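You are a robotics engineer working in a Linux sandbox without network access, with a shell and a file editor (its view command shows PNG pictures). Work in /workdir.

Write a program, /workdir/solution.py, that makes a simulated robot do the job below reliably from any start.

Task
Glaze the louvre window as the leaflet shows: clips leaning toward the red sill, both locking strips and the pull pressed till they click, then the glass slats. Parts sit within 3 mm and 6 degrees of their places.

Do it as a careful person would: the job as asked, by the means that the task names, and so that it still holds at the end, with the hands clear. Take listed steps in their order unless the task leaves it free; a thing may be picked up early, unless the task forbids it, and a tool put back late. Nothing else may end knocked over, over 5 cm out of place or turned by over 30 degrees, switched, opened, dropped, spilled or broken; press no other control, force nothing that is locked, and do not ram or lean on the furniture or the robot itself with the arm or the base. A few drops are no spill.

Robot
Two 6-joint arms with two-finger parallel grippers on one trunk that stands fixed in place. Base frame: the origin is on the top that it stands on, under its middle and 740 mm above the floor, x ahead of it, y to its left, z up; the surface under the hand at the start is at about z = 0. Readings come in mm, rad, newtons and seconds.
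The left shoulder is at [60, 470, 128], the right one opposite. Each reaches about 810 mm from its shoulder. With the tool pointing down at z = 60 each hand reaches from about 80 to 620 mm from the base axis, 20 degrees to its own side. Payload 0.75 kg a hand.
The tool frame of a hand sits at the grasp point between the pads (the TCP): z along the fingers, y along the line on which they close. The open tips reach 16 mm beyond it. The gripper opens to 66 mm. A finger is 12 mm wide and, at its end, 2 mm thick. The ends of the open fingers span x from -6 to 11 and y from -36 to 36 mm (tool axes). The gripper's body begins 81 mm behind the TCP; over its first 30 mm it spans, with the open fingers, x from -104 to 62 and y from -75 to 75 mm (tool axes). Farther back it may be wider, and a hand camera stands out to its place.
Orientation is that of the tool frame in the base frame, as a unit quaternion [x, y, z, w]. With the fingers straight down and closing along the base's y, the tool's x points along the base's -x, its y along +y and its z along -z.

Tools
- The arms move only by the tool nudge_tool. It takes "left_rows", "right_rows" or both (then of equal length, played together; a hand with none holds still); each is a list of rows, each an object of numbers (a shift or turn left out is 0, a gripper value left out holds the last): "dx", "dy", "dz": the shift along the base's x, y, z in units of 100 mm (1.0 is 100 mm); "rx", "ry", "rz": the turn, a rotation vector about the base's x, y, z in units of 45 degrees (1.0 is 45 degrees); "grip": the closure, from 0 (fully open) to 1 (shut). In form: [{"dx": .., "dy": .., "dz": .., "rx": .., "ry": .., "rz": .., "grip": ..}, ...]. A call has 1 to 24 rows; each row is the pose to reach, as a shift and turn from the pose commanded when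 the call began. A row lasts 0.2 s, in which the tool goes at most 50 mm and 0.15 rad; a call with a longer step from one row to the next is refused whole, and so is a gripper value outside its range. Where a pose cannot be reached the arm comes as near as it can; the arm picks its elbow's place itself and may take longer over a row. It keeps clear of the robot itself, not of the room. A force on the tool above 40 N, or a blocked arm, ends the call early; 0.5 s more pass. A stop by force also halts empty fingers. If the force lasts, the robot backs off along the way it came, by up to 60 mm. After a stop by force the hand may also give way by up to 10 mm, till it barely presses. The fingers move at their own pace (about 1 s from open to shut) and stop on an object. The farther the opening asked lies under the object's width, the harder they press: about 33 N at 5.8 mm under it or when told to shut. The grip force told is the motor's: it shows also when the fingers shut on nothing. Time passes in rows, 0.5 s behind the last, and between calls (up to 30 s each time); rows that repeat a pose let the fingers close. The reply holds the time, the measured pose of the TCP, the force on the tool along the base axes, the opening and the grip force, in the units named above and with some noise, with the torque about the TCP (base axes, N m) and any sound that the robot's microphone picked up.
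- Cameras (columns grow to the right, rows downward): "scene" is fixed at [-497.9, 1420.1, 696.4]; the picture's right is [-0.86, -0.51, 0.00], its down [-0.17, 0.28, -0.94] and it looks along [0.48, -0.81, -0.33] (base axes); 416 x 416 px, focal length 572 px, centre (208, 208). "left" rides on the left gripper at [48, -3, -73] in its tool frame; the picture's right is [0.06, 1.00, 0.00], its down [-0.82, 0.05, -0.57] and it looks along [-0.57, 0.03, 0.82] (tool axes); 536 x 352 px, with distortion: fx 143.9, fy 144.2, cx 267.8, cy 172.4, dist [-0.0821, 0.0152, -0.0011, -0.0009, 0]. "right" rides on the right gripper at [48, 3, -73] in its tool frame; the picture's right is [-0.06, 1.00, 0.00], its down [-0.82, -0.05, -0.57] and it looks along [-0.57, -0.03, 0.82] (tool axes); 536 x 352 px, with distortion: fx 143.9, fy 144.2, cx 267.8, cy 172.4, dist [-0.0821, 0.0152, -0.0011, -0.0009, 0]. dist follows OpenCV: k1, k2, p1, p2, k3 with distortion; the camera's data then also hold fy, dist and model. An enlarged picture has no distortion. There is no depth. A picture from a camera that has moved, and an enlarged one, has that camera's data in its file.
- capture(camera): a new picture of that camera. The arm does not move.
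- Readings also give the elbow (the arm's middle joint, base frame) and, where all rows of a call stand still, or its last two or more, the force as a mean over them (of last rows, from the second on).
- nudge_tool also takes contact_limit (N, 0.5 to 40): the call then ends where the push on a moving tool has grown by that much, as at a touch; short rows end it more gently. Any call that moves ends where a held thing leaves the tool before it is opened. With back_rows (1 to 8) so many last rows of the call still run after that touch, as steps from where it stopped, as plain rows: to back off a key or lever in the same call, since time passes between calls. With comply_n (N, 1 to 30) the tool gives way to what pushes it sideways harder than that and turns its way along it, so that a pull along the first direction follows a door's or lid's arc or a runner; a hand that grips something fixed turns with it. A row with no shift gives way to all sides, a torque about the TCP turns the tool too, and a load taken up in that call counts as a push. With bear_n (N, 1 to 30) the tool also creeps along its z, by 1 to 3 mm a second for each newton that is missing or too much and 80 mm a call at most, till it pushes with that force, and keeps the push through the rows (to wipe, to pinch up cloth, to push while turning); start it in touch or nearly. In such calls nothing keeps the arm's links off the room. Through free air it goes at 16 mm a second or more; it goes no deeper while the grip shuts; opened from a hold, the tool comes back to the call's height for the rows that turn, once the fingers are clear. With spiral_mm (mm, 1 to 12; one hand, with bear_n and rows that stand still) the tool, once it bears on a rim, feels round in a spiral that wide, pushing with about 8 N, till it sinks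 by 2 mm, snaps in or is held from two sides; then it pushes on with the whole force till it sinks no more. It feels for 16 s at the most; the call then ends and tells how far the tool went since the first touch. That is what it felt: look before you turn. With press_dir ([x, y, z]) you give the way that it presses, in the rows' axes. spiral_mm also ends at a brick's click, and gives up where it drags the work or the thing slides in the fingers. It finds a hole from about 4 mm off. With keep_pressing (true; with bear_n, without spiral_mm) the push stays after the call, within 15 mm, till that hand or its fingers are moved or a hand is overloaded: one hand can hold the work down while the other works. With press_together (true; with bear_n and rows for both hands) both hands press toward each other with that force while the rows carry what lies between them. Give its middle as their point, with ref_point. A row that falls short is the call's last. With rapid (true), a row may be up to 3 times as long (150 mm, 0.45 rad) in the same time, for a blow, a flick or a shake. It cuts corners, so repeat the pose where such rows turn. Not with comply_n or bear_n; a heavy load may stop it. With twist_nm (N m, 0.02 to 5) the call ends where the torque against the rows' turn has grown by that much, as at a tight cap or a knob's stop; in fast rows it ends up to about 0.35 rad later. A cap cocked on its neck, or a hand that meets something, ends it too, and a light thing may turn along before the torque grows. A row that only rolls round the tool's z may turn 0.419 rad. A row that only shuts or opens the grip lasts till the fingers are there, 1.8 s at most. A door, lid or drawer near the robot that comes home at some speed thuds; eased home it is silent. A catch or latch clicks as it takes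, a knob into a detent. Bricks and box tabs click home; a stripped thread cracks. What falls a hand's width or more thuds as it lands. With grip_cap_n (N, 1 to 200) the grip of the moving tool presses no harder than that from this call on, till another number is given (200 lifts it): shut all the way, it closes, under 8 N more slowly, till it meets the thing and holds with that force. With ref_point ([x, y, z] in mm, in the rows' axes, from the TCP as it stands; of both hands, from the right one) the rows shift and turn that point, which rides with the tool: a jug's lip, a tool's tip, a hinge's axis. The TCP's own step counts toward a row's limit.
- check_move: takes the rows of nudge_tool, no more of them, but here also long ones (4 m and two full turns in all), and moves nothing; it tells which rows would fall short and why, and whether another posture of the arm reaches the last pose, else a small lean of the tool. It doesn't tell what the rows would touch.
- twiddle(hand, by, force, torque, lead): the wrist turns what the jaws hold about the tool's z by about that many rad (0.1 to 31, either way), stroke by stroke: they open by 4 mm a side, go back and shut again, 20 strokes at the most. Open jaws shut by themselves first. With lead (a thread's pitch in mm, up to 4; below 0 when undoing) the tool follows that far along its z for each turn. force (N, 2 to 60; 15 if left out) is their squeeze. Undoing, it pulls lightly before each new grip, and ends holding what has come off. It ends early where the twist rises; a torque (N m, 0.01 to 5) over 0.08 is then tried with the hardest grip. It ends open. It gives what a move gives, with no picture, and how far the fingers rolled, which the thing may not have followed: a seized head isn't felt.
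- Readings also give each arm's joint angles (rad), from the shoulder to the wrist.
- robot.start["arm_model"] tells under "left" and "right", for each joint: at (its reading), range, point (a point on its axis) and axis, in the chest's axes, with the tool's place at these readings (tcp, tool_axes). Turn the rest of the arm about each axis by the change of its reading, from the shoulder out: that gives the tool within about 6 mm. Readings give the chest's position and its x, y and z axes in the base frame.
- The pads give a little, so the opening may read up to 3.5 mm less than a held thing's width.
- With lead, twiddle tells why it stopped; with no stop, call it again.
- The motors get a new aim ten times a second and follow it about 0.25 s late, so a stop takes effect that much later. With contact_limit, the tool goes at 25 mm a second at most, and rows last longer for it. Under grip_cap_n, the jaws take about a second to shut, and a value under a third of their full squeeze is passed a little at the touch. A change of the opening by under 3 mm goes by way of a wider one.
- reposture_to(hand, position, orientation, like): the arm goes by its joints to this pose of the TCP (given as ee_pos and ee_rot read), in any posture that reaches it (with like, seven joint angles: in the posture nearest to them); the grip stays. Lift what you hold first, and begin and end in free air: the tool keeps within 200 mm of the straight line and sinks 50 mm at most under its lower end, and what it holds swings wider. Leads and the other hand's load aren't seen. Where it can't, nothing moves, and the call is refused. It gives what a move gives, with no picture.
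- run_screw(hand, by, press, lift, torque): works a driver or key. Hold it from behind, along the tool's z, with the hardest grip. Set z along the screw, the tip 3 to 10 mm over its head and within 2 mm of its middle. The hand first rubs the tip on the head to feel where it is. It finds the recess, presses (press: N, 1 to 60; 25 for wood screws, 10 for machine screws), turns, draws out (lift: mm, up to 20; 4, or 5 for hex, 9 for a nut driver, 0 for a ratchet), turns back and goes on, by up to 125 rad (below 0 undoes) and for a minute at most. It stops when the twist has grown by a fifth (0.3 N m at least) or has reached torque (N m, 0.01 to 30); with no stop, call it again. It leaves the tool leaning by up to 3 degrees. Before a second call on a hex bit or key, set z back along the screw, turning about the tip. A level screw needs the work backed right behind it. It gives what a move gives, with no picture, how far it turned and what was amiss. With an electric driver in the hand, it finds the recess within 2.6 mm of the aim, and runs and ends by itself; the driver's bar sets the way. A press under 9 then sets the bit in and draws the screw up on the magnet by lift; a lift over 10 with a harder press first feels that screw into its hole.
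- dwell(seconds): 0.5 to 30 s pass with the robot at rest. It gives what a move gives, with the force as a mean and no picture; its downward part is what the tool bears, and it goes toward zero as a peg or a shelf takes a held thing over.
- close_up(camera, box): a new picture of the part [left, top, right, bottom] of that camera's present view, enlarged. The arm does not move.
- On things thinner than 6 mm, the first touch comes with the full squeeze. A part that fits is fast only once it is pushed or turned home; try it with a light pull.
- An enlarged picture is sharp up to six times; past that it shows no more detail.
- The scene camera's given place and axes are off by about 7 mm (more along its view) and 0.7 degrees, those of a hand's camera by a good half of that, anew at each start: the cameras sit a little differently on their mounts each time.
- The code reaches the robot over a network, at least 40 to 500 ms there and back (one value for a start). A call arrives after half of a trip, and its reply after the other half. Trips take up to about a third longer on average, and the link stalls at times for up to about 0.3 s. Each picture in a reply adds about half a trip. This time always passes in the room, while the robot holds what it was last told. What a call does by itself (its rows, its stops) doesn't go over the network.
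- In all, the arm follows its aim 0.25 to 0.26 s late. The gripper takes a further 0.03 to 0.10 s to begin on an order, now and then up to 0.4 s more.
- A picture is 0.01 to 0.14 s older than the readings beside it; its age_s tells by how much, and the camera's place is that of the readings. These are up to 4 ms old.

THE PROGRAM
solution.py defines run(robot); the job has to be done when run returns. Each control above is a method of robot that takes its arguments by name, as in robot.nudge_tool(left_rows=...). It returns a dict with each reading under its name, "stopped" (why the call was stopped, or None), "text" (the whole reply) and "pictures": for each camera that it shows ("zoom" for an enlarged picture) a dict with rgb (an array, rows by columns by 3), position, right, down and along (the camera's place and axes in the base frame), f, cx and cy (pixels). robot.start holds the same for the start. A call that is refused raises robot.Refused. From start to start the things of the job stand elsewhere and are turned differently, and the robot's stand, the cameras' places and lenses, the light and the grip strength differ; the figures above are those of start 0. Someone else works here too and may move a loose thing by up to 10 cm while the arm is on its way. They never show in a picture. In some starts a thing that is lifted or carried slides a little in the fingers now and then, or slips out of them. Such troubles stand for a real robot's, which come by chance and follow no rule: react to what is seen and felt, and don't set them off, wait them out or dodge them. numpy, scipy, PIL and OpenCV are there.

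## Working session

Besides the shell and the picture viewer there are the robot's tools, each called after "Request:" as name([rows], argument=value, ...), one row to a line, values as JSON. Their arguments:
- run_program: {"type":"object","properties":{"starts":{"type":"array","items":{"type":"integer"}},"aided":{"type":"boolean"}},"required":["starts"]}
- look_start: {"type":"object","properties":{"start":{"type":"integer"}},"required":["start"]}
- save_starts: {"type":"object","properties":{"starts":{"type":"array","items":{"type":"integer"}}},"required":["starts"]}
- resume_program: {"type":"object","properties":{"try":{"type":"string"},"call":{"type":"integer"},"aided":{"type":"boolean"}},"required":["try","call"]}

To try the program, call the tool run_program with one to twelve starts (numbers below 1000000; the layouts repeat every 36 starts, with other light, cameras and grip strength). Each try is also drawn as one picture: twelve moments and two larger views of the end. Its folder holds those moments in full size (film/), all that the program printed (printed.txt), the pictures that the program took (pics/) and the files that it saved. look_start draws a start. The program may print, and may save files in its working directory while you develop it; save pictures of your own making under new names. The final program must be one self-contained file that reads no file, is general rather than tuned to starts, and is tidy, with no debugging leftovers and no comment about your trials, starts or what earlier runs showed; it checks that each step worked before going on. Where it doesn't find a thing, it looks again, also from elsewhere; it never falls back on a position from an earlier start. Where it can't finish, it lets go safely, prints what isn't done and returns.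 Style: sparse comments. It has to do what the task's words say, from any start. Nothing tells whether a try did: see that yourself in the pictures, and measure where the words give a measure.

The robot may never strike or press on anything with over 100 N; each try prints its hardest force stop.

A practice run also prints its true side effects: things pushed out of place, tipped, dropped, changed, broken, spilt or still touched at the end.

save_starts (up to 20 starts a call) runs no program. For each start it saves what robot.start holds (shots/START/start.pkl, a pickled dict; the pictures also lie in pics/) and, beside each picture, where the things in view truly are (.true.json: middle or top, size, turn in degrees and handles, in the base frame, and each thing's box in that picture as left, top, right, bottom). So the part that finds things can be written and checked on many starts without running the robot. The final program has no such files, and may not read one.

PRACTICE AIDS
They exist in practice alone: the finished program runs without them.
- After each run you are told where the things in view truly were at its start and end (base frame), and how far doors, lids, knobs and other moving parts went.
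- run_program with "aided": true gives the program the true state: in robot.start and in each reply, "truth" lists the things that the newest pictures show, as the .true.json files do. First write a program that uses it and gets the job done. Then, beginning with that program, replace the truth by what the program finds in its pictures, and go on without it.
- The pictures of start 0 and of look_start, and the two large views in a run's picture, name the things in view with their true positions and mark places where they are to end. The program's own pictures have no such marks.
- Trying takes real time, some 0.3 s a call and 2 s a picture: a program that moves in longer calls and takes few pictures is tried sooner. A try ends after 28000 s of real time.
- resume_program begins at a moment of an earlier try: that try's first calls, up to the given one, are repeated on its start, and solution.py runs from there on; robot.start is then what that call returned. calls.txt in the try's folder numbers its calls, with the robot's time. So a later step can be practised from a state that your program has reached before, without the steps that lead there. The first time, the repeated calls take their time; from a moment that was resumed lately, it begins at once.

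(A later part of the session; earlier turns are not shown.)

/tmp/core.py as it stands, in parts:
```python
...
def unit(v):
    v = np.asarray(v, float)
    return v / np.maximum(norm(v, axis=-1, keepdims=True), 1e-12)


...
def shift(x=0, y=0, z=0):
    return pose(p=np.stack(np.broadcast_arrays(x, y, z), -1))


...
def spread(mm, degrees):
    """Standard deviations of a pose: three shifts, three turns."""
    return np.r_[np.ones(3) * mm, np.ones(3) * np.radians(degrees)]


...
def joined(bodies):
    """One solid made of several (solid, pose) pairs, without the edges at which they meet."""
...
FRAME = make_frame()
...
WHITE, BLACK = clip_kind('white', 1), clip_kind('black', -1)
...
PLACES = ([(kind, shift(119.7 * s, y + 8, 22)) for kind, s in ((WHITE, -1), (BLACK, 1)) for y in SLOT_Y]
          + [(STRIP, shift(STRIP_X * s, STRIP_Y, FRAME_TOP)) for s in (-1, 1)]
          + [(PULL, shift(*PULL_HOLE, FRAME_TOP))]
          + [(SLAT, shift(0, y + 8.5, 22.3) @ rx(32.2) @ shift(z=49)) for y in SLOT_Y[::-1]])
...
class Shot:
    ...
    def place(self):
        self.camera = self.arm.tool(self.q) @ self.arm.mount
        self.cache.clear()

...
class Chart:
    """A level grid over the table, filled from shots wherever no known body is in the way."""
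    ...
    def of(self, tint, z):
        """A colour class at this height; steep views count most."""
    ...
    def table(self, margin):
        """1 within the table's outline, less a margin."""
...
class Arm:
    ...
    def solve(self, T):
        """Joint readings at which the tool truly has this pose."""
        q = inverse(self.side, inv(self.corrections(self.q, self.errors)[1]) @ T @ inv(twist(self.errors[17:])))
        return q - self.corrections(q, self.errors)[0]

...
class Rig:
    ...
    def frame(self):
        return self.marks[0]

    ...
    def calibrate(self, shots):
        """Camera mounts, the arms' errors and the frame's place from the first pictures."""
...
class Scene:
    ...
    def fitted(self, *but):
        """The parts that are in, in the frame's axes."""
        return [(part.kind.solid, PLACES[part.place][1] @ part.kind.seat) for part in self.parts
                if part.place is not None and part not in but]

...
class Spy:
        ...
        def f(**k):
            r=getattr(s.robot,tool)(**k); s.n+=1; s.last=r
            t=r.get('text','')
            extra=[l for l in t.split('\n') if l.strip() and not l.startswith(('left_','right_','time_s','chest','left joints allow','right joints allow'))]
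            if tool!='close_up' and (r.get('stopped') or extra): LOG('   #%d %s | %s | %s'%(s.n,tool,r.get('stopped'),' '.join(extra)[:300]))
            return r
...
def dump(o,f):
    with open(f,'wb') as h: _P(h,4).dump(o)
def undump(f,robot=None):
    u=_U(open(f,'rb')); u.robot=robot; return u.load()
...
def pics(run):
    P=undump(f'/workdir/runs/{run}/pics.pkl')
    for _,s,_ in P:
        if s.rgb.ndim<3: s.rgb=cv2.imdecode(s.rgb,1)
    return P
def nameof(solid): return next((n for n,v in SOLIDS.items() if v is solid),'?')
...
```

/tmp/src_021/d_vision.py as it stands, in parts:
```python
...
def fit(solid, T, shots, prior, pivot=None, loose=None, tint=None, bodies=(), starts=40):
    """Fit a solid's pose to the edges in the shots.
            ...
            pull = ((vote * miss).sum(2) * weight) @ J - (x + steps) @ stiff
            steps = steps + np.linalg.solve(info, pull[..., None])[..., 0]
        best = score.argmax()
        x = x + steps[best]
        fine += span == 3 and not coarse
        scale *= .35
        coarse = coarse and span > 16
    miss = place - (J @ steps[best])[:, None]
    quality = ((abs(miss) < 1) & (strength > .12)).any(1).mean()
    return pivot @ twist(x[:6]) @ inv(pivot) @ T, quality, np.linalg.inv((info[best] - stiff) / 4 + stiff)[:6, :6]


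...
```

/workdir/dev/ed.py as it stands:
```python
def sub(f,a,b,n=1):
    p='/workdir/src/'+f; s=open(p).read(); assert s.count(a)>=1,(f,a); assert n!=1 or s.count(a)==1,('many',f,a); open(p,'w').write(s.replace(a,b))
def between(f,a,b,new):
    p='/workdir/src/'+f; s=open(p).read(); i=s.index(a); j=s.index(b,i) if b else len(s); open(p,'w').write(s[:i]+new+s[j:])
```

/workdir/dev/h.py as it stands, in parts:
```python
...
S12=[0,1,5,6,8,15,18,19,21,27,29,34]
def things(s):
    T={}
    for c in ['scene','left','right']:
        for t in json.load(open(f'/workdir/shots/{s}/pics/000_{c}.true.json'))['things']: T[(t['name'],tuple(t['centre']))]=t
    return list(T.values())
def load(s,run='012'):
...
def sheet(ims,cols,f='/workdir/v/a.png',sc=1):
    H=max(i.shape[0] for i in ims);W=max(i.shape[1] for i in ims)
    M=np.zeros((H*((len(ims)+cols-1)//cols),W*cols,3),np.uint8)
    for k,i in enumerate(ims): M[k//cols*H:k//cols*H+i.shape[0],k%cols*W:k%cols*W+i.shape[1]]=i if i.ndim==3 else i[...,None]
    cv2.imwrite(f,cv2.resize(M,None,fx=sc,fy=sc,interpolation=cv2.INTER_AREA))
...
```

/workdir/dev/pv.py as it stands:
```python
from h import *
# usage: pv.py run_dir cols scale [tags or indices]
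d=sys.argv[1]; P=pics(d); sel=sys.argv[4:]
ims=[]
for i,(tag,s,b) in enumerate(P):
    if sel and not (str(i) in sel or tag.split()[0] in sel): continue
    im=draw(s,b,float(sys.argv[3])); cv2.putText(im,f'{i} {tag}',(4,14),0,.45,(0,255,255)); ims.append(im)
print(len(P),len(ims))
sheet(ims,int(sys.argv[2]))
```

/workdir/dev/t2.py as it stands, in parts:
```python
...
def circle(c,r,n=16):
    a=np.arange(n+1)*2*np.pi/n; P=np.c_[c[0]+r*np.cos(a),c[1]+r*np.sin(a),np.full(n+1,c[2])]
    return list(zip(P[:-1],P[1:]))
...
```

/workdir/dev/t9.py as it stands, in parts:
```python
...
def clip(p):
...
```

```bash
cd /workdir; awk '/> fill.* 6$/,0' runs/022_start46/log.txt | grep -vE '^   (#|sight|heights|tips|width)' | cut -c1-170 | head -70; cd dev; OMP_NUM_THREADS=1 python3 pv.py 022_start46 3 1 23 24 29 34 44 49
```

```text
> fill #301 t595 cpu53 6
> pick #301 t595 cpu53
> locate #301 t595 cpu53 ('strip', [360.0, -207.0, 12.0])
   seek strip 0.97 [ 358.7 -208.9   13.9] tilt 1 low 3.6 pic 82
   plan inf
   snatch -2.3 right [ -0. -36.   8.] [ 0.    0.02 -1.  ] 21.0 33.0
   fit approach strip q 0.87 d [-3.94  0.11  8.07] [-0.65  2.63 -0.15] pic 84
> lay_down #315 t624 cpu54 right
!!  the strip had to be moved into the open
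> recover #319 t637 cpu54
> pick #319 t637 cpu54
> locate #319 t637 cpu55 ('strip', [158.0, -76.0, 11.0])
   seek strip 0.94 [157.4 -80.8  10.1] tilt 2 low -0.1 pic 86
   plan inf
   snatch -2.4 left [0. 1. 8.] [-0.08 -0.49 -0.87] 21.0 33.0
   fit approach strip q 0.98 d [-0.01 -0.04  3.43] [ 0.54  2.23 -0.14] pic 88
> lay_down #333 t663 cpu56 left
!!  the strip had to be moved into the open
> recover #338 t678 cpu57
> pick #338 t678 cpu57
> locate #338 t678 cpu57 ('strip', [532.0, 426.0, 14.0])
   seek strip 0.83 [531.2 426.7  11.8] tilt 1 low 0.8 pic 90
   plan inf
   snatch -2.4 left [0. 1. 8.] [ 0.37 -0.32 -0.87] 21.0 33.0
   fit approach strip q 0.97 d [-0.2   0.35 -1.6 ] [-1.05 -2.09  0.09] pic 92
> lay_down #351 t697 cpu58 left
!!  the strip had to be moved into the open
> recover #355 t707 cpu58
> pick #355 t707 cpu58
> locate #355 t707 cpu59 ('strip', [493.0, 421.0, 11.0])
   seek strip 0.88 [494.  423.   10.3] tilt 4 low -0.3 pic 94
   plan inf
   snatch -2.4 left [0. 1. 7.] [ 0.04 -0.7  -0.71] 21.0 33.0
   fit approach strip q 0.91 d [-1.59  0.34  0.61] [0.07 3.73 0.37] pic 96
> lay_down #369 t730 cpu60 left
!!  the strip had to be moved into the open
> recover #374 t746 cpu60
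> pick #374 t746 cpu60
> locate #374 t746 cpu60 ('strip', [505.0, 340.0, 12.0])
   seek strip 0.94 [505.3 341.9  11.9] tilt 2 low 2.0 pic 98
   plan inf
   snatch -2.4 left [0. 1. 7.] [-0.05  0.71 -0.71] 21.0 33.0
   fit approach strip q 0.92 d [ 0.45 -1.38  2.28] [-0.66  1.39  0.34] pic 100
> lay_down #387 t768 cpu62 left
!!  the strip had to be moved into the open
> recover #392 t783 cpu62
> pick #392 t783 cpu62
> locate #392 t783 cpu62 ('strip', [517.0, 383.0, 13.0])
   seek strip 0.88 [517.9 381.6  11.3] tilt 5 low 0.6 pic 102
   plan inf
   snatch -2.4 left [0. 1. 7.] [ 0.29 -0.64 -0.71] 21.0 33.0
   fit approach strip q 0.75 d [0.15 0.75 1.83] [ 0.22 -0.25  0.26] pic 104
> lay_down #407 t810 cpu64 left
!!  the strip had to be moved into the open
> recover #411 t819 cpu64
> pick #411 t819 cpu64
> locate #411 t819 cpu64 ('strip', [506.0, 351.0, 11.0])
   seek strip 0.89 [506.6 351.1  11.4] tilt 1 low 0.8 pic 106
   plan inf
   snatch -2.4 left [0. 1. 7.] [ 0.09 -0.7  -0.71] 21.0 33.0
   fit approach strip q 0.84 d [-1.37 -2.49 -2.16] [-0.36  2.17  0.28] pic 108
> lay_down #425 t842 cpu66 left
!!  the strip had to be moved into the open
> recover #430 t858 cpu66
> pick #430 t858 cpu66
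> locate #430 t858 cpu66 ('strip', [492.0, 418.0, 9.0])
   seek strip 0.96 [492.4 415.4  11.9] tilt 1 low 0.5 pic 110
   plan inf
   snatch -2.4 left [0. 1. 7.] [-0.09  0.71 -0.7 ] 21.0 33.0
   fit approach strip q 0.15 d [-2.12  0.27  2.75] [-1.08 -0.01 -1.61] pic 112
118 6
```

View /workdir/v/a.png

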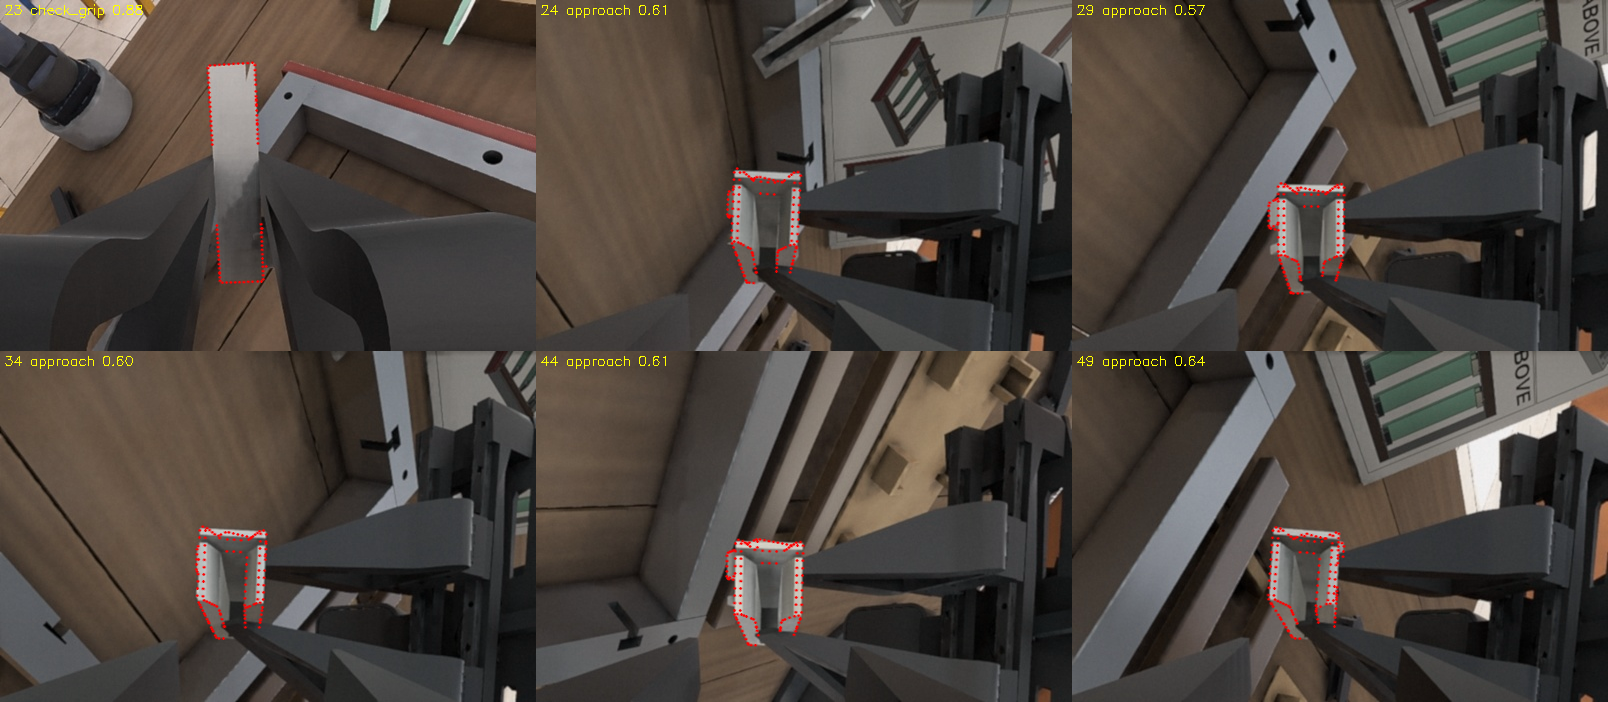

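```bash
cd /workdir/dev; cp -r ../src /tmp/src_022; python3 - <<'E'
from ed import *
sub('d_vision.py',"""    quality = ((abs(miss) < 1) & (strength > .12)).any(1).mean()
""","""    found = ((abs(miss) < 1) & (strength > .12)).any(1)
    quality = found.mean()
    fit.last = J, found
""")
E
cat > l1.py <<'E'
from h import *
def lam(eps=2):
    J,found=core.fit.last
    s=unit(J[:,:3]); A=s.T@s; B=(s.T*found)@s
    w,v=np.linalg.eigh(A)
    return np.linalg.eigvals(np.linalg.solve(A+eps*np.eye(3),B+eps*np.eye(3))).real.min(), w[0]
out=[]
for s in (72,41,42,45,46,47,48,49,51):
    run=f'022_start{s}'; P=pics(run)
    jobs=[undump(f)[0] for f in sorted(glob.glob(f'/workdir/runs/{run}/k*.pkl'),key=lambda f:int(f.split('/k')[-1][:-4]))]
    i=0
    while i<len(P):
        tag,shot,b=P[i]; j=i+1
        while j<len(P) and P[j][0]==tag and np.allclose(P[j][2][0][1],b[0][1]): j+=1
        solid,T=b[0]; nm=nameof(solid)
        if nm!='FRAME' and (nm in('slat','strip') or i%3==0):
            shots=[p[1] for p in P[i:j]]
            job=jobs[-1]
            bodies=[(FRAME,job.rig.frame)]+job.furniture
            T2,q,_=core.fit(solid,T,shots,spread(.3,.3),loose=spread(1.2,.25) if tag.startswith('seek') else spread(.15,.05),bodies=bodies)
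            if q>0: out.append((s,i,tag,nm,q,*lam(),lam(6)[0],len(core.fit.last[0])))
        i=j
pickle.dump(out,open('/tmp/l1.pkl','wb'))
for nm in ('white clip','black clip','pull','strip','slat'):
  for t in ('seek','approach','check_grip','end','examine'):
    o=np.array([r[4:] for r in out if r[3]==nm and r[2].startswith(t) and float(r[2].split()[1])>.6])
    if len(o): print(nm,t,len(o),'q',np.percentile(o[:,0],[0,10,50]),'lam2',np.percentile(o[:,1],[0,10,50]),'lam6',np.percentile(o[:,3],[0,10,50]),'w0',np.percentile(o[:,2],[0,50]))
for r in out:
    if r[3]=='slat' or r[5]<.35: print(r[:4],np.array(r[4:]))
E
OMP_NUM_THREADS=1 python3 l1.py
```

```text
white clip seek 14 q [0.68 0.78 0.89] lam2 [0.52 0.66 0.8 ] lam6 [0.55 0.67 0.82] w0 [11.91 30.26]
white clip approach 18 q [0.59 0.71 0.82] lam2 [0.48 0.58 0.62] lam6 [0.61 0.62 0.69] w0 [0.4  2.49]
white clip check_grip 43 q [0.65 0.69 0.83] lam2 [0.25 0.5  0.67] lam6 [0.35 0.55 0.7 ] w0 [0.5 5.1]
white clip end 6 q [0.71 0.75 0.83] lam2 [0.44 0.51 0.67] lam6 [0.47 0.54 0.71] w0 [ 6.82 20.72]
white clip examine 4 q [0.47 0.6  0.89] lam2 [0.38 0.48 0.74] lam6 [0.4  0.51 0.76] w0 [26.95 31.95]
black clip seek 9 q [0.77 0.78 0.84] lam2 [0.68 0.72 0.77] lam6 [0.69 0.73 0.79] w0 [14.97 15.83]
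black clip approach 27 q [0.75 0.81 0.87] lam2 [0.66 0.7  0.79] lam6 [0.69 0.75 0.82] w0 [0.94 3.6 ]
black clip check_grip 26 q [0.66 0.75 0.85] lam2 [0.58 0.63 0.75] lam6 [0.62 0.68 0.77] w0 [0.7  4.24]
black clip end 8 q [0.73 0.74 0.81] lam2 [0.59 0.59 0.66] lam6 [0.65 0.65 0.69] w0 [ 8.21 17.28]
pull seek 2 q [0.78 0.78 0.8 ] lam2 [0.74 0.75 0.76] lam6 [0.75 0.76 0.78] w0 [13.06 14.68]
pull approach 3 q [0.89 0.89 0.89] lam2 [0.85 0.85 0.86] lam6 [0.86 0.86 0.88] w0 [1.03 1.04]
pull check_grip 3 q [0.78 0.8  0.88] lam2 [0.72 0.74 0.83] lam6 [0.74 0.76 0.84] w0 [1.38 1.86]
pull end 2 q [0.88 0.88 0.88] lam2 [0.82 0.82 0.83] lam6 [0.83 0.83 0.84] w0 [41.41 50.68]
strip seek 26 q [0.71 0.8  0.89] lam2 [0.42 0.68 0.78] lam6 [0.5  0.71 0.8 ] w0 [15.9  20.89]
strip approach 31 q [0.73 0.78 0.88] lam2 [0.41 0.67 0.84] lam6 [0.48 0.73 0.85] w0 [-0.    0.31]
strip check_grip 22 q [0.57 0.63 0.72] lam2 [0.49 0.52 0.67] lam6 [0.51 0.59 0.69] w0 [ 7.54 10.91]
strip end 8 q [0.69 0.71 0.74] lam2 [0.48 0.59 0.7 ] lam6 [0.63 0.64 0.72] w0 [3.81 9.55]
strip examine 1 q [0.82 0.82 0.82] lam2 [0.76 0.76 0.76] lam6 [0.77 0.77 0.77] w0 [15.73 15.73]
slat seek 9 q [0.73 0.75 0.94] lam2 [0.17 0.52 0.86] lam6 [0.28 0.55 0.87] w0 [23.52 28.21]
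slat approach 11 q [0.65 0.76 0.85] lam2 [0.34 0.37 0.74] lam6 [0.57 0.6  0.8 ] w0 [0.08 0.71]
slat check_grip 28 q [0.62 0.71 0.79] lam2 [0.14 0.2  0.64] lam6 [0.22 0.28 0.66] w0 [15.44 34.05]
slat end 8 q [0.57 0.62 0.7 ] lam2 [0.4  0.4  0.49] lam6 [0.46 0.46 0.52] w0 [15.85 25.5 ]
slat examine 1 q [0.73 0.73 0.73] lam2 [0.3 0.3 0.3] lam6 [0.38 0.38 0.38] w0 [27.62 27.62]
(72, 93, 'seek 0.99', 'slat') [  0.99   0.98  27.11   0.98 415.  ]
(72, 95, 'approach 0.85', 'slat') [  0.85   0.8    0.71   0.82 233.  ]
(72, 97, 'check_grip 0.89', 'slat') [  0.89   0.8   38.74   0.81 310.  ]
(72, 99, 'check_grip 0.90', 'slat') [  0.84   0.73  39.35   0.75 307.  ]
(72, 101, 'end 0.78', 'slat') [  0.73   0.63  23.11   0.67 283.  ]
(72, 103, 'seek 0.99', 'slat') [  0.99   0.98  23.52   0.98 357.  ]
(72, 105, 'approach 0.88', 'slat') [  0.88   0.74   0.92   0.81 239.  ]
(72, 107, 'check_grip 0.88', 'slat') [  0.89   0.86  31.48   0.86 317.  ]
(72, 109, 'check_grip 0.82', 'slat') [  0.79   0.72  27.38   0.74 297.  ]
(72, 111, 'end 0.72', 'slat') [  0.69   0.49  21.17   0.56 287.  ]
(72, 113, 'seek 0.99', 'slat') [  0.99   0.98  34.34   0.98 473.  ]
(72, 115, 'approach 0.83', 'slat') [  0.85   0.74   1.15   0.8  253.  ]
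(72, 117, 'check_grip 0.93', 'slat') [  0.93   0.86  34.64   0.87 291.  ]
(72, 119, 'check_grip 0.92', 'slat') [  0.88   0.84  31.64   0.85 273.  ]
(72, 121, 'end 0.81', 'slat') [  0.64   0.48  20.72   0.5  291.  ]
(41, 110, 'seek 0.75', 'slat') [  0.77   0.69  27.85   0.7  387.  ]
(41, 112, 'approach 0.93', 'slat') [  0.89   0.89   0.31   0.9  219.  ]
(41, 114, 'check_grip 0.92', 'slat') [  0.92   0.85  30.68   0.85 249.  ]
(41, 116, 'check_grip 0.93', 'slat') [  0.88   0.8   47.34   0.81 302.  ]
(41, 118, 'end 0.80', 'slat') [  0.72   0.5   40.38   0.54 361.  ]
(41, 120, 'seek 0.99', 'slat') [  0.96   0.94  33.09   0.94 448.  ]
(41, 122, 'approach 0.83', 'slat') [  0.81   0.74   0.08   0.8  229.  ]
(41, 124, 'check_grip 0.94', 'slat') [  0.94   0.84  38.78   0.84 243.  ]
(41, 126, 'check_grip 0.95', 'slat') [  0.9    0.85  38.42   0.87 241.  ]
(41, 128, 'end 0.92', 'slat') [  0.72   0.41  27.88   0.48 279.  ]
(41, 130, 'seek 0.55', 'slat') [  0.56   0.2   22.2    0.31 379.  ]
(41, 132, 'seek 0.44', 'slat') [  0.45   0.21  25.32   0.31 417.  ]
(41, 134, 'seek 0.77', 'slat') [  0.76   0.17  23.98   0.28 397.  ]
(41, 136, 'approach 0.78', 'slat') [  0.77   0.37   2.88   0.6  288.  ]
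(41, 138, 'check_grip 0.58', 'slat') [  0.56   0.32  31.41   0.4  222.  ]
(41, 140, 'check_grip 0.69', 'slat') [  0.71   0.3   34.78   0.37 268.  ]
(41, 142, 'check_grip 0.74', 'slat') [  0.75   0.32  32.44   0.39 261.  ]
(41, 144, 'check_grip 0.73', 'slat') [  0.73   0.34  26.29   0.42 256.  ]
(41, 146, 'check_grip 0.75', 'slat') [  0.75   0.32  32.43   0.39 271.  ]
(41, 148, 'check_grip 0.72', 'slat') [  0.72   0.25  27.61   0.34 266.  ]
(41, 150, 'check_grip 0.74', 'slat') [  0.72   0.23  32.51   0.31 266.  ]
(41, 152, 'check_grip 0.71', 'slat') [  0.71   0.26  26.94   0.35 262.  ]
(41, 154, 'examine 0.74', 'slat') [  0.73   0.3   27.62   0.38 259.  ]
(41, 156, 'approach 0.65', 'slat') [  0.65   0.54   2.58   0.64 299.  ]
(41, 158, 'approach 0.80', 'slat') [  0.8    0.34   3.8    0.57 348.  ]
(41, 160, 'check_grip 0.62', 'slat') [  0.62   0.18  34.17   0.26 216.  ]
(41, 162, 'check_grip 0.73', 'slat') [  0.73   0.27  36.75   0.34 255.  ]
(41, 164, 'check_grip 0.74', 'slat') [  0.74   0.14  38.28   0.22 274.  ]
(41, 166, 'check_grip 0.74', 'slat') [  0.74   0.21  32.73   0.29 251.  ]
(41, 168, 'check_grip 0.74', 'slat') [  0.71   0.18  39.54   0.25 277.  ]
(41, 171, 'end 0.26', 'slat') [  0.22   0.19  33.24   0.21 323.  ]
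(41, 173, 'seek 0.20', 'slat') [  0.19   0.17  41.66   0.18 414.  ]
(41, 175, 'seek 0.59', 'slat') [  0.59   0.37  11.72   0.46 394.  ]
(41, 177, 'seek 0.42', 'slat') [  0.38   0.37   6.54   0.38 392.  ]
(42, 93, 'examine 0.26', 'pull') [ 0.24  0.14  8.21  0.21 90.  ]
(46, 112, 'approach 0.15', 'strip') [  0.16   0.13   0.22   0.15 238.  ]
(46, 114, 'approach 0.34', 'strip') [  0.35   0.17   0.36   0.25 310.  ]
(46, 116, 'seek 0.13', 'strip') [  0.14   0.13  21.92   0.16 444.  ]
(49, 113, 'seek 0.92', 'slat') [  0.94   0.86  30.99   0.87 418.  ]
(49, 115, 'approach 0.98', 'slat') [  0.98   0.97   0.45   0.97 203.  ]
(49, 117, 'check_grip 0.87', 'slat') [  0.86   0.69  20.58   0.72 236.  ]
(49, 119, 'check_grip 0.86', 'slat') [  0.84   0.71  15.44   0.74 216.  ]
(49, 121, 'end 0.77', 'slat') [  0.73   0.52  15.85   0.57 253.  ]
(49, 123, 'seek 0.84', 'slat') [  0.83   0.63  28.21   0.65 385.  ]
(49, 125, 'approach 0.77', 'slat') [  0.76   0.66   0.47   0.71 204.  ]
(49, 127, 'check_grip 0.79', 'slat') [  0.79   0.63  33.94   0.64 245.  ]
(49, 129, 'check_grip 0.85', 'slat') [  0.78   0.53  37.24   0.56 242.  ]
(49, 131, 'end 0.74', 'slat') [  0.57   0.44  48.68   0.46 356.  ]
(49, 133, 'seek 0.73', 'slat') [  0.73   0.61  34.85   0.62 387.  ]
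(49, 135, 'approach 0.95', 'slat') [  0.94   0.92   0.49   0.93 222.  ]
(49, 137, 'check_grip 0.88', 'slat') [  0.87   0.79  40.73   0.8  261.  ]
(49, 139, 'check_grip 0.90', 'slat') [  0.83   0.65  39.54   0.67 264.  ]
(49, 141, 'end 0.87', 'slat') [  0.68   0.4   30.11   0.46 291.  ]
(51, 21, 'check_grip 0.69', 'white clip') [  0.65   0.25  25.02   0.35 317.  ]
(51, 60, 'end 0.59', 'black clip') [  0.57   0.31  23.68   0.4  161.  ]
```

```bash
cd /workdir/dev; cat > l2.py <<'E'
from h import *
import re
def lam(eps=2):
    J,found=core.fit.last
    s=unit(J[:,:3]); A=s.T@s; B=(s.T*found)@s
    return np.linalg.eigvals(np.linalg.solve(A+eps*np.eye(3),B+eps*np.eye(3))).real.min()
out=[]
for s in (72,41,46,49,51):
    run=f'022_start{s}'; P=pics(run)
    L=open(f'/workdir/runs/{run}/log.txt').read()
    for m in re.finditer(r'END (\d+) .* pic (\d+)',L):
        k,i=int(m[1]),int(m[2])
        f=f'/workdir/runs/{run}/k{k+1}.pkl'
        if not os.path.exists(f): continue
        job=undump(f)[0]; part=[p for p in job.parts if p.place==k]
        if not part: continue
        part=part[0]; clips=(WHITE.solid,BLACK.solid)
        window=joined([(FRAME,np.eye(4))]+[b for b in job.fitted(part) if b[0] in clips])
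        for j in (i-2,i-1,i,i+1):
            tag,shot,b=P[j]
            bodies=[x for x in job.bodies(part)[1:] if x[0] not in clips]+b
            row=[]
            for dx,dy in ((0,0),(0,25),(0,-50),(30,0)):
                F=job.rig.frame@shift(dx,dy)
                piv=job.rig.frame@PLACES[k][1]
                T,q,_=core.fit(window,F,[shot],spread(2,.5),piv,bodies=bodies)
                row+=[q,lam() if q else 0]
            out.append((s,k,j-i,*row))
o=np.array(out); np.save('/tmp/l2.npy',o)
for ks,nm in ((range(6),'clip'),((6,7),'strip'),((8,),'pull'),((9,10,11),'slat')):
  for j in (-2,-1,0,1):
    r=o[np.isin(o[:,1],ks)&(o[:,2]==j)]
    print(nm,j,len(r),'true q',np.percentile(r[:,3],[0,10,50]),'lam',np.percentile(r[:,4],[0,10,50]),'| slid pass old',[(r[:,c]>.58).sum() for c in (5,7,9)],'new',[(np.minimum(r[:,c],r[:,c+1]+.2)>.58).sum() for c in (5,7,9)],'true pass',(np.minimum(r[:,3],r[:,4]+.2)>.58).sum())
E
OMP_NUM_THREADS=1 python3 l2.py
```

```text
clip -2 30 true q [0.61 0.7  0.78] lam [0.38 0.57 0.67] | slid pass old [np.int64(3), np.int64(1), np.int64(0)] new [np.int64(1), np.int64(0), np.int64(0)] true pass 30
clip -1 30 true q [0.47 0.76 0.86] lam [0.28 0.56 0.77] | slid pass old [np.int64(4), np.int64(2), np.int64(8)] new [np.int64(0), np.int64(0), np.int64(4)] true pass 29
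clip 0 30 true q [0.61 0.71 0.78] lam [0.48 0.59 0.68] | slid pass old [np.int64(0), np.int64(2), np.int64(1)] new [np.int64(0), np.int64(0), np.int64(1)] true pass 30
clip 1 30 true q [0.69 0.73 0.81] lam [0.48 0.53 0.68] | slid pass old [np.int64(2), np.int64(3), np.int64(6)] new [np.int64(0), np.int64(1), np.int64(3)] true pass 30
strip -2 6 true q [0.72 0.72 0.76] lam [0.57 0.57 0.67] | slid pass old [np.int64(0), np.int64(0), np.int64(0)] new [np.int64(0), np.int64(0), np.int64(0)] true pass 6
strip -1 6 true q [0.62 0.64 0.71] lam [0.52 0.55 0.62] | slid pass old [np.int64(0), np.int64(0), np.int64(0)] new [np.int64(0), np.int64(0), np.int64(0)] true pass 6
strip 0 6 true q [0.71 0.72 0.77] lam [0.62 0.63 0.65] | slid pass old [np.int64(0), np.int64(0), np.int64(0)] new [np.int64(0), np.int64(0), np.int64(0)] true pass 6
strip 1 6 true q [0.63 0.64 0.72] lam [0.58 0.58 0.66] | slid pass old [np.int64(0), np.int64(0), np.int64(0)] new [np.int64(0), np.int64(0), np.int64(0)] true pass 6
pull -2 3 true q [0.66 0.69 0.78] lam [0.55 0.56 0.6 ] | slid pass old [np.int64(0), np.int64(0), np.int64(0)] new [np.int64(0), np.int64(0), np.int64(0)] true pass 3
pull -1 3 true q [0.65 0.69 0.84] lam [0.49 0.54 0.74] | slid pass old [np.int64(0), np.int64(0), np.int64(1)] new [np.int64(0), np.int64(0), np.int64(0)] true pass 3
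pull 0 3 true q [0.62 0.64 0.74] lam [0.44 0.47 0.6 ] | slid pass old [np.int64(0), np.int64(0), np.int64(0)] new [np.int64(0), np.int64(0), np.int64(0)] true pass 3
pull 1 3 true q [0.75 0.76 0.81] lam [0.5  0.52 0.59] | slid pass old [np.int64(0), np.int64(0), np.int64(1)] new [np.int64(0), np.int64(0), np.int64(0)] true pass 3
slat -2 6 true q [0.69 0.75 0.84] lam [0.56 0.61 0.72] | slid pass old [np.int64(1), np.int64(0), np.int64(0)] new [np.int64(0), np.int64(0), np.int64(0)] true pass 6
slat -1 6 true q [0.72 0.77 0.91] lam [0.62 0.64 0.76] | slid pass old [np.int64(0), np.int64(0), np.int64(1)] new [np.int64(0), np.int64(0), np.int64(0)] true pass 6
slat 0 6 true q [0.72 0.72 0.79] lam [0.59 0.6  0.67] | slid pass old [np.int64(0), np.int64(1), np.int64(1)] new [np.int64(0), np.int64(1), np.int64(0)] true pass 6
slat 1 6 true q [0.79 0.79 0.82] lam [0.62 0.64 0.66] | slid pass old [np.int64(0), np.int64(0), np.int64(1)] new [np.int64(0), np.int64(0), np.int64(1)] true pass 6
```

```bash
cd /workdir/dev; OMP_NUM_THREADS=1 python3 pv.py 022_start42 3 1 88 90 91 93 94 95; sed -n '366,376p' ../runs/022_start42/calls.txt | cut -c1-200
```

```text
113 6
366 806.7 s close_up
367 808.6 s nudge_tool
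368 810.2 s nudge_tool
369 812.3 s nudge_tool
370 814.0 s nudge_tool
371 816.6 s nudge_tool
372 817.1 s close_up
373 818.6 s nudge_tool
374 819.6 s reposture_to
375 825.0 s nudge_tool
376 825.4 s close_up
```

View /workdir/v/a.png

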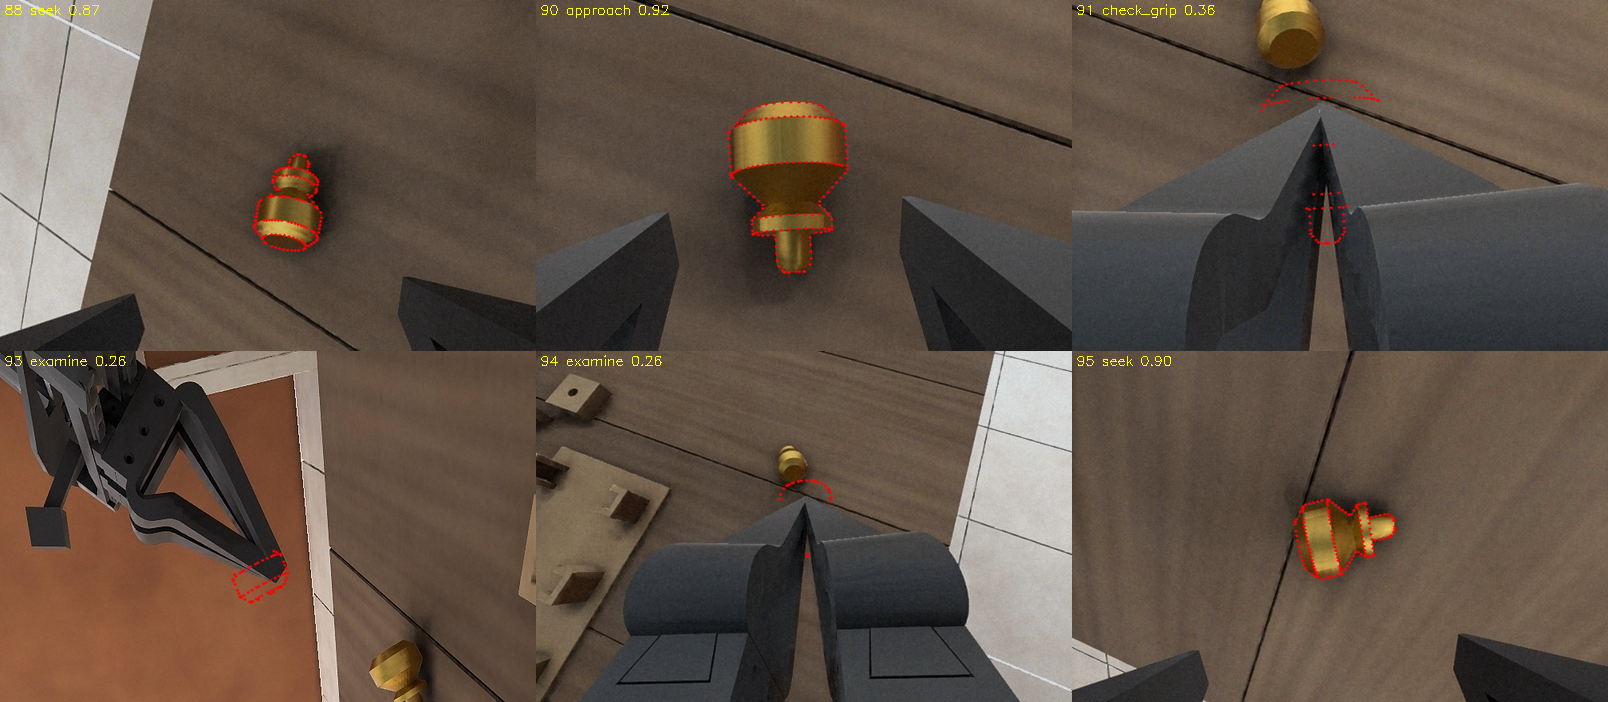

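```bash
cd /workdir/dev; cat > l3.py <<'E'
from h import *
ims=[]
for s in S12:
    rig,shots=load(s); rig.calibrate(shots)
    for x in shots: x.place()
    ch=Chart(shots,6); w=ch.of('wood',0); t=ch.table(0); t2=ch.table(120)
    im=np.uint8(np.dstack([w*120,w*120+t2*80,w*120+t*60]).clip(0,255))
    im=cv2.resize(im,None,fx=2,fy=2,interpolation=0)
    f=lambda x,y:(int((x+60)/3),int((y+700)/3))
    cv2.rectangle(im,f(150,-450),f(560,450),(255,0,0))
    for th in things(s): cv2.circle(im,f(*th['centre'][:2]),2,(0,255,255),-1)
    cv2.putText(im,str(s),(4,14),0,.5,(255,255,255)); ims.append(im)
sheet(ims,6)
E
OMP_NUM_THREADS=1 python3 l3.py
```

```text
(no output)
```

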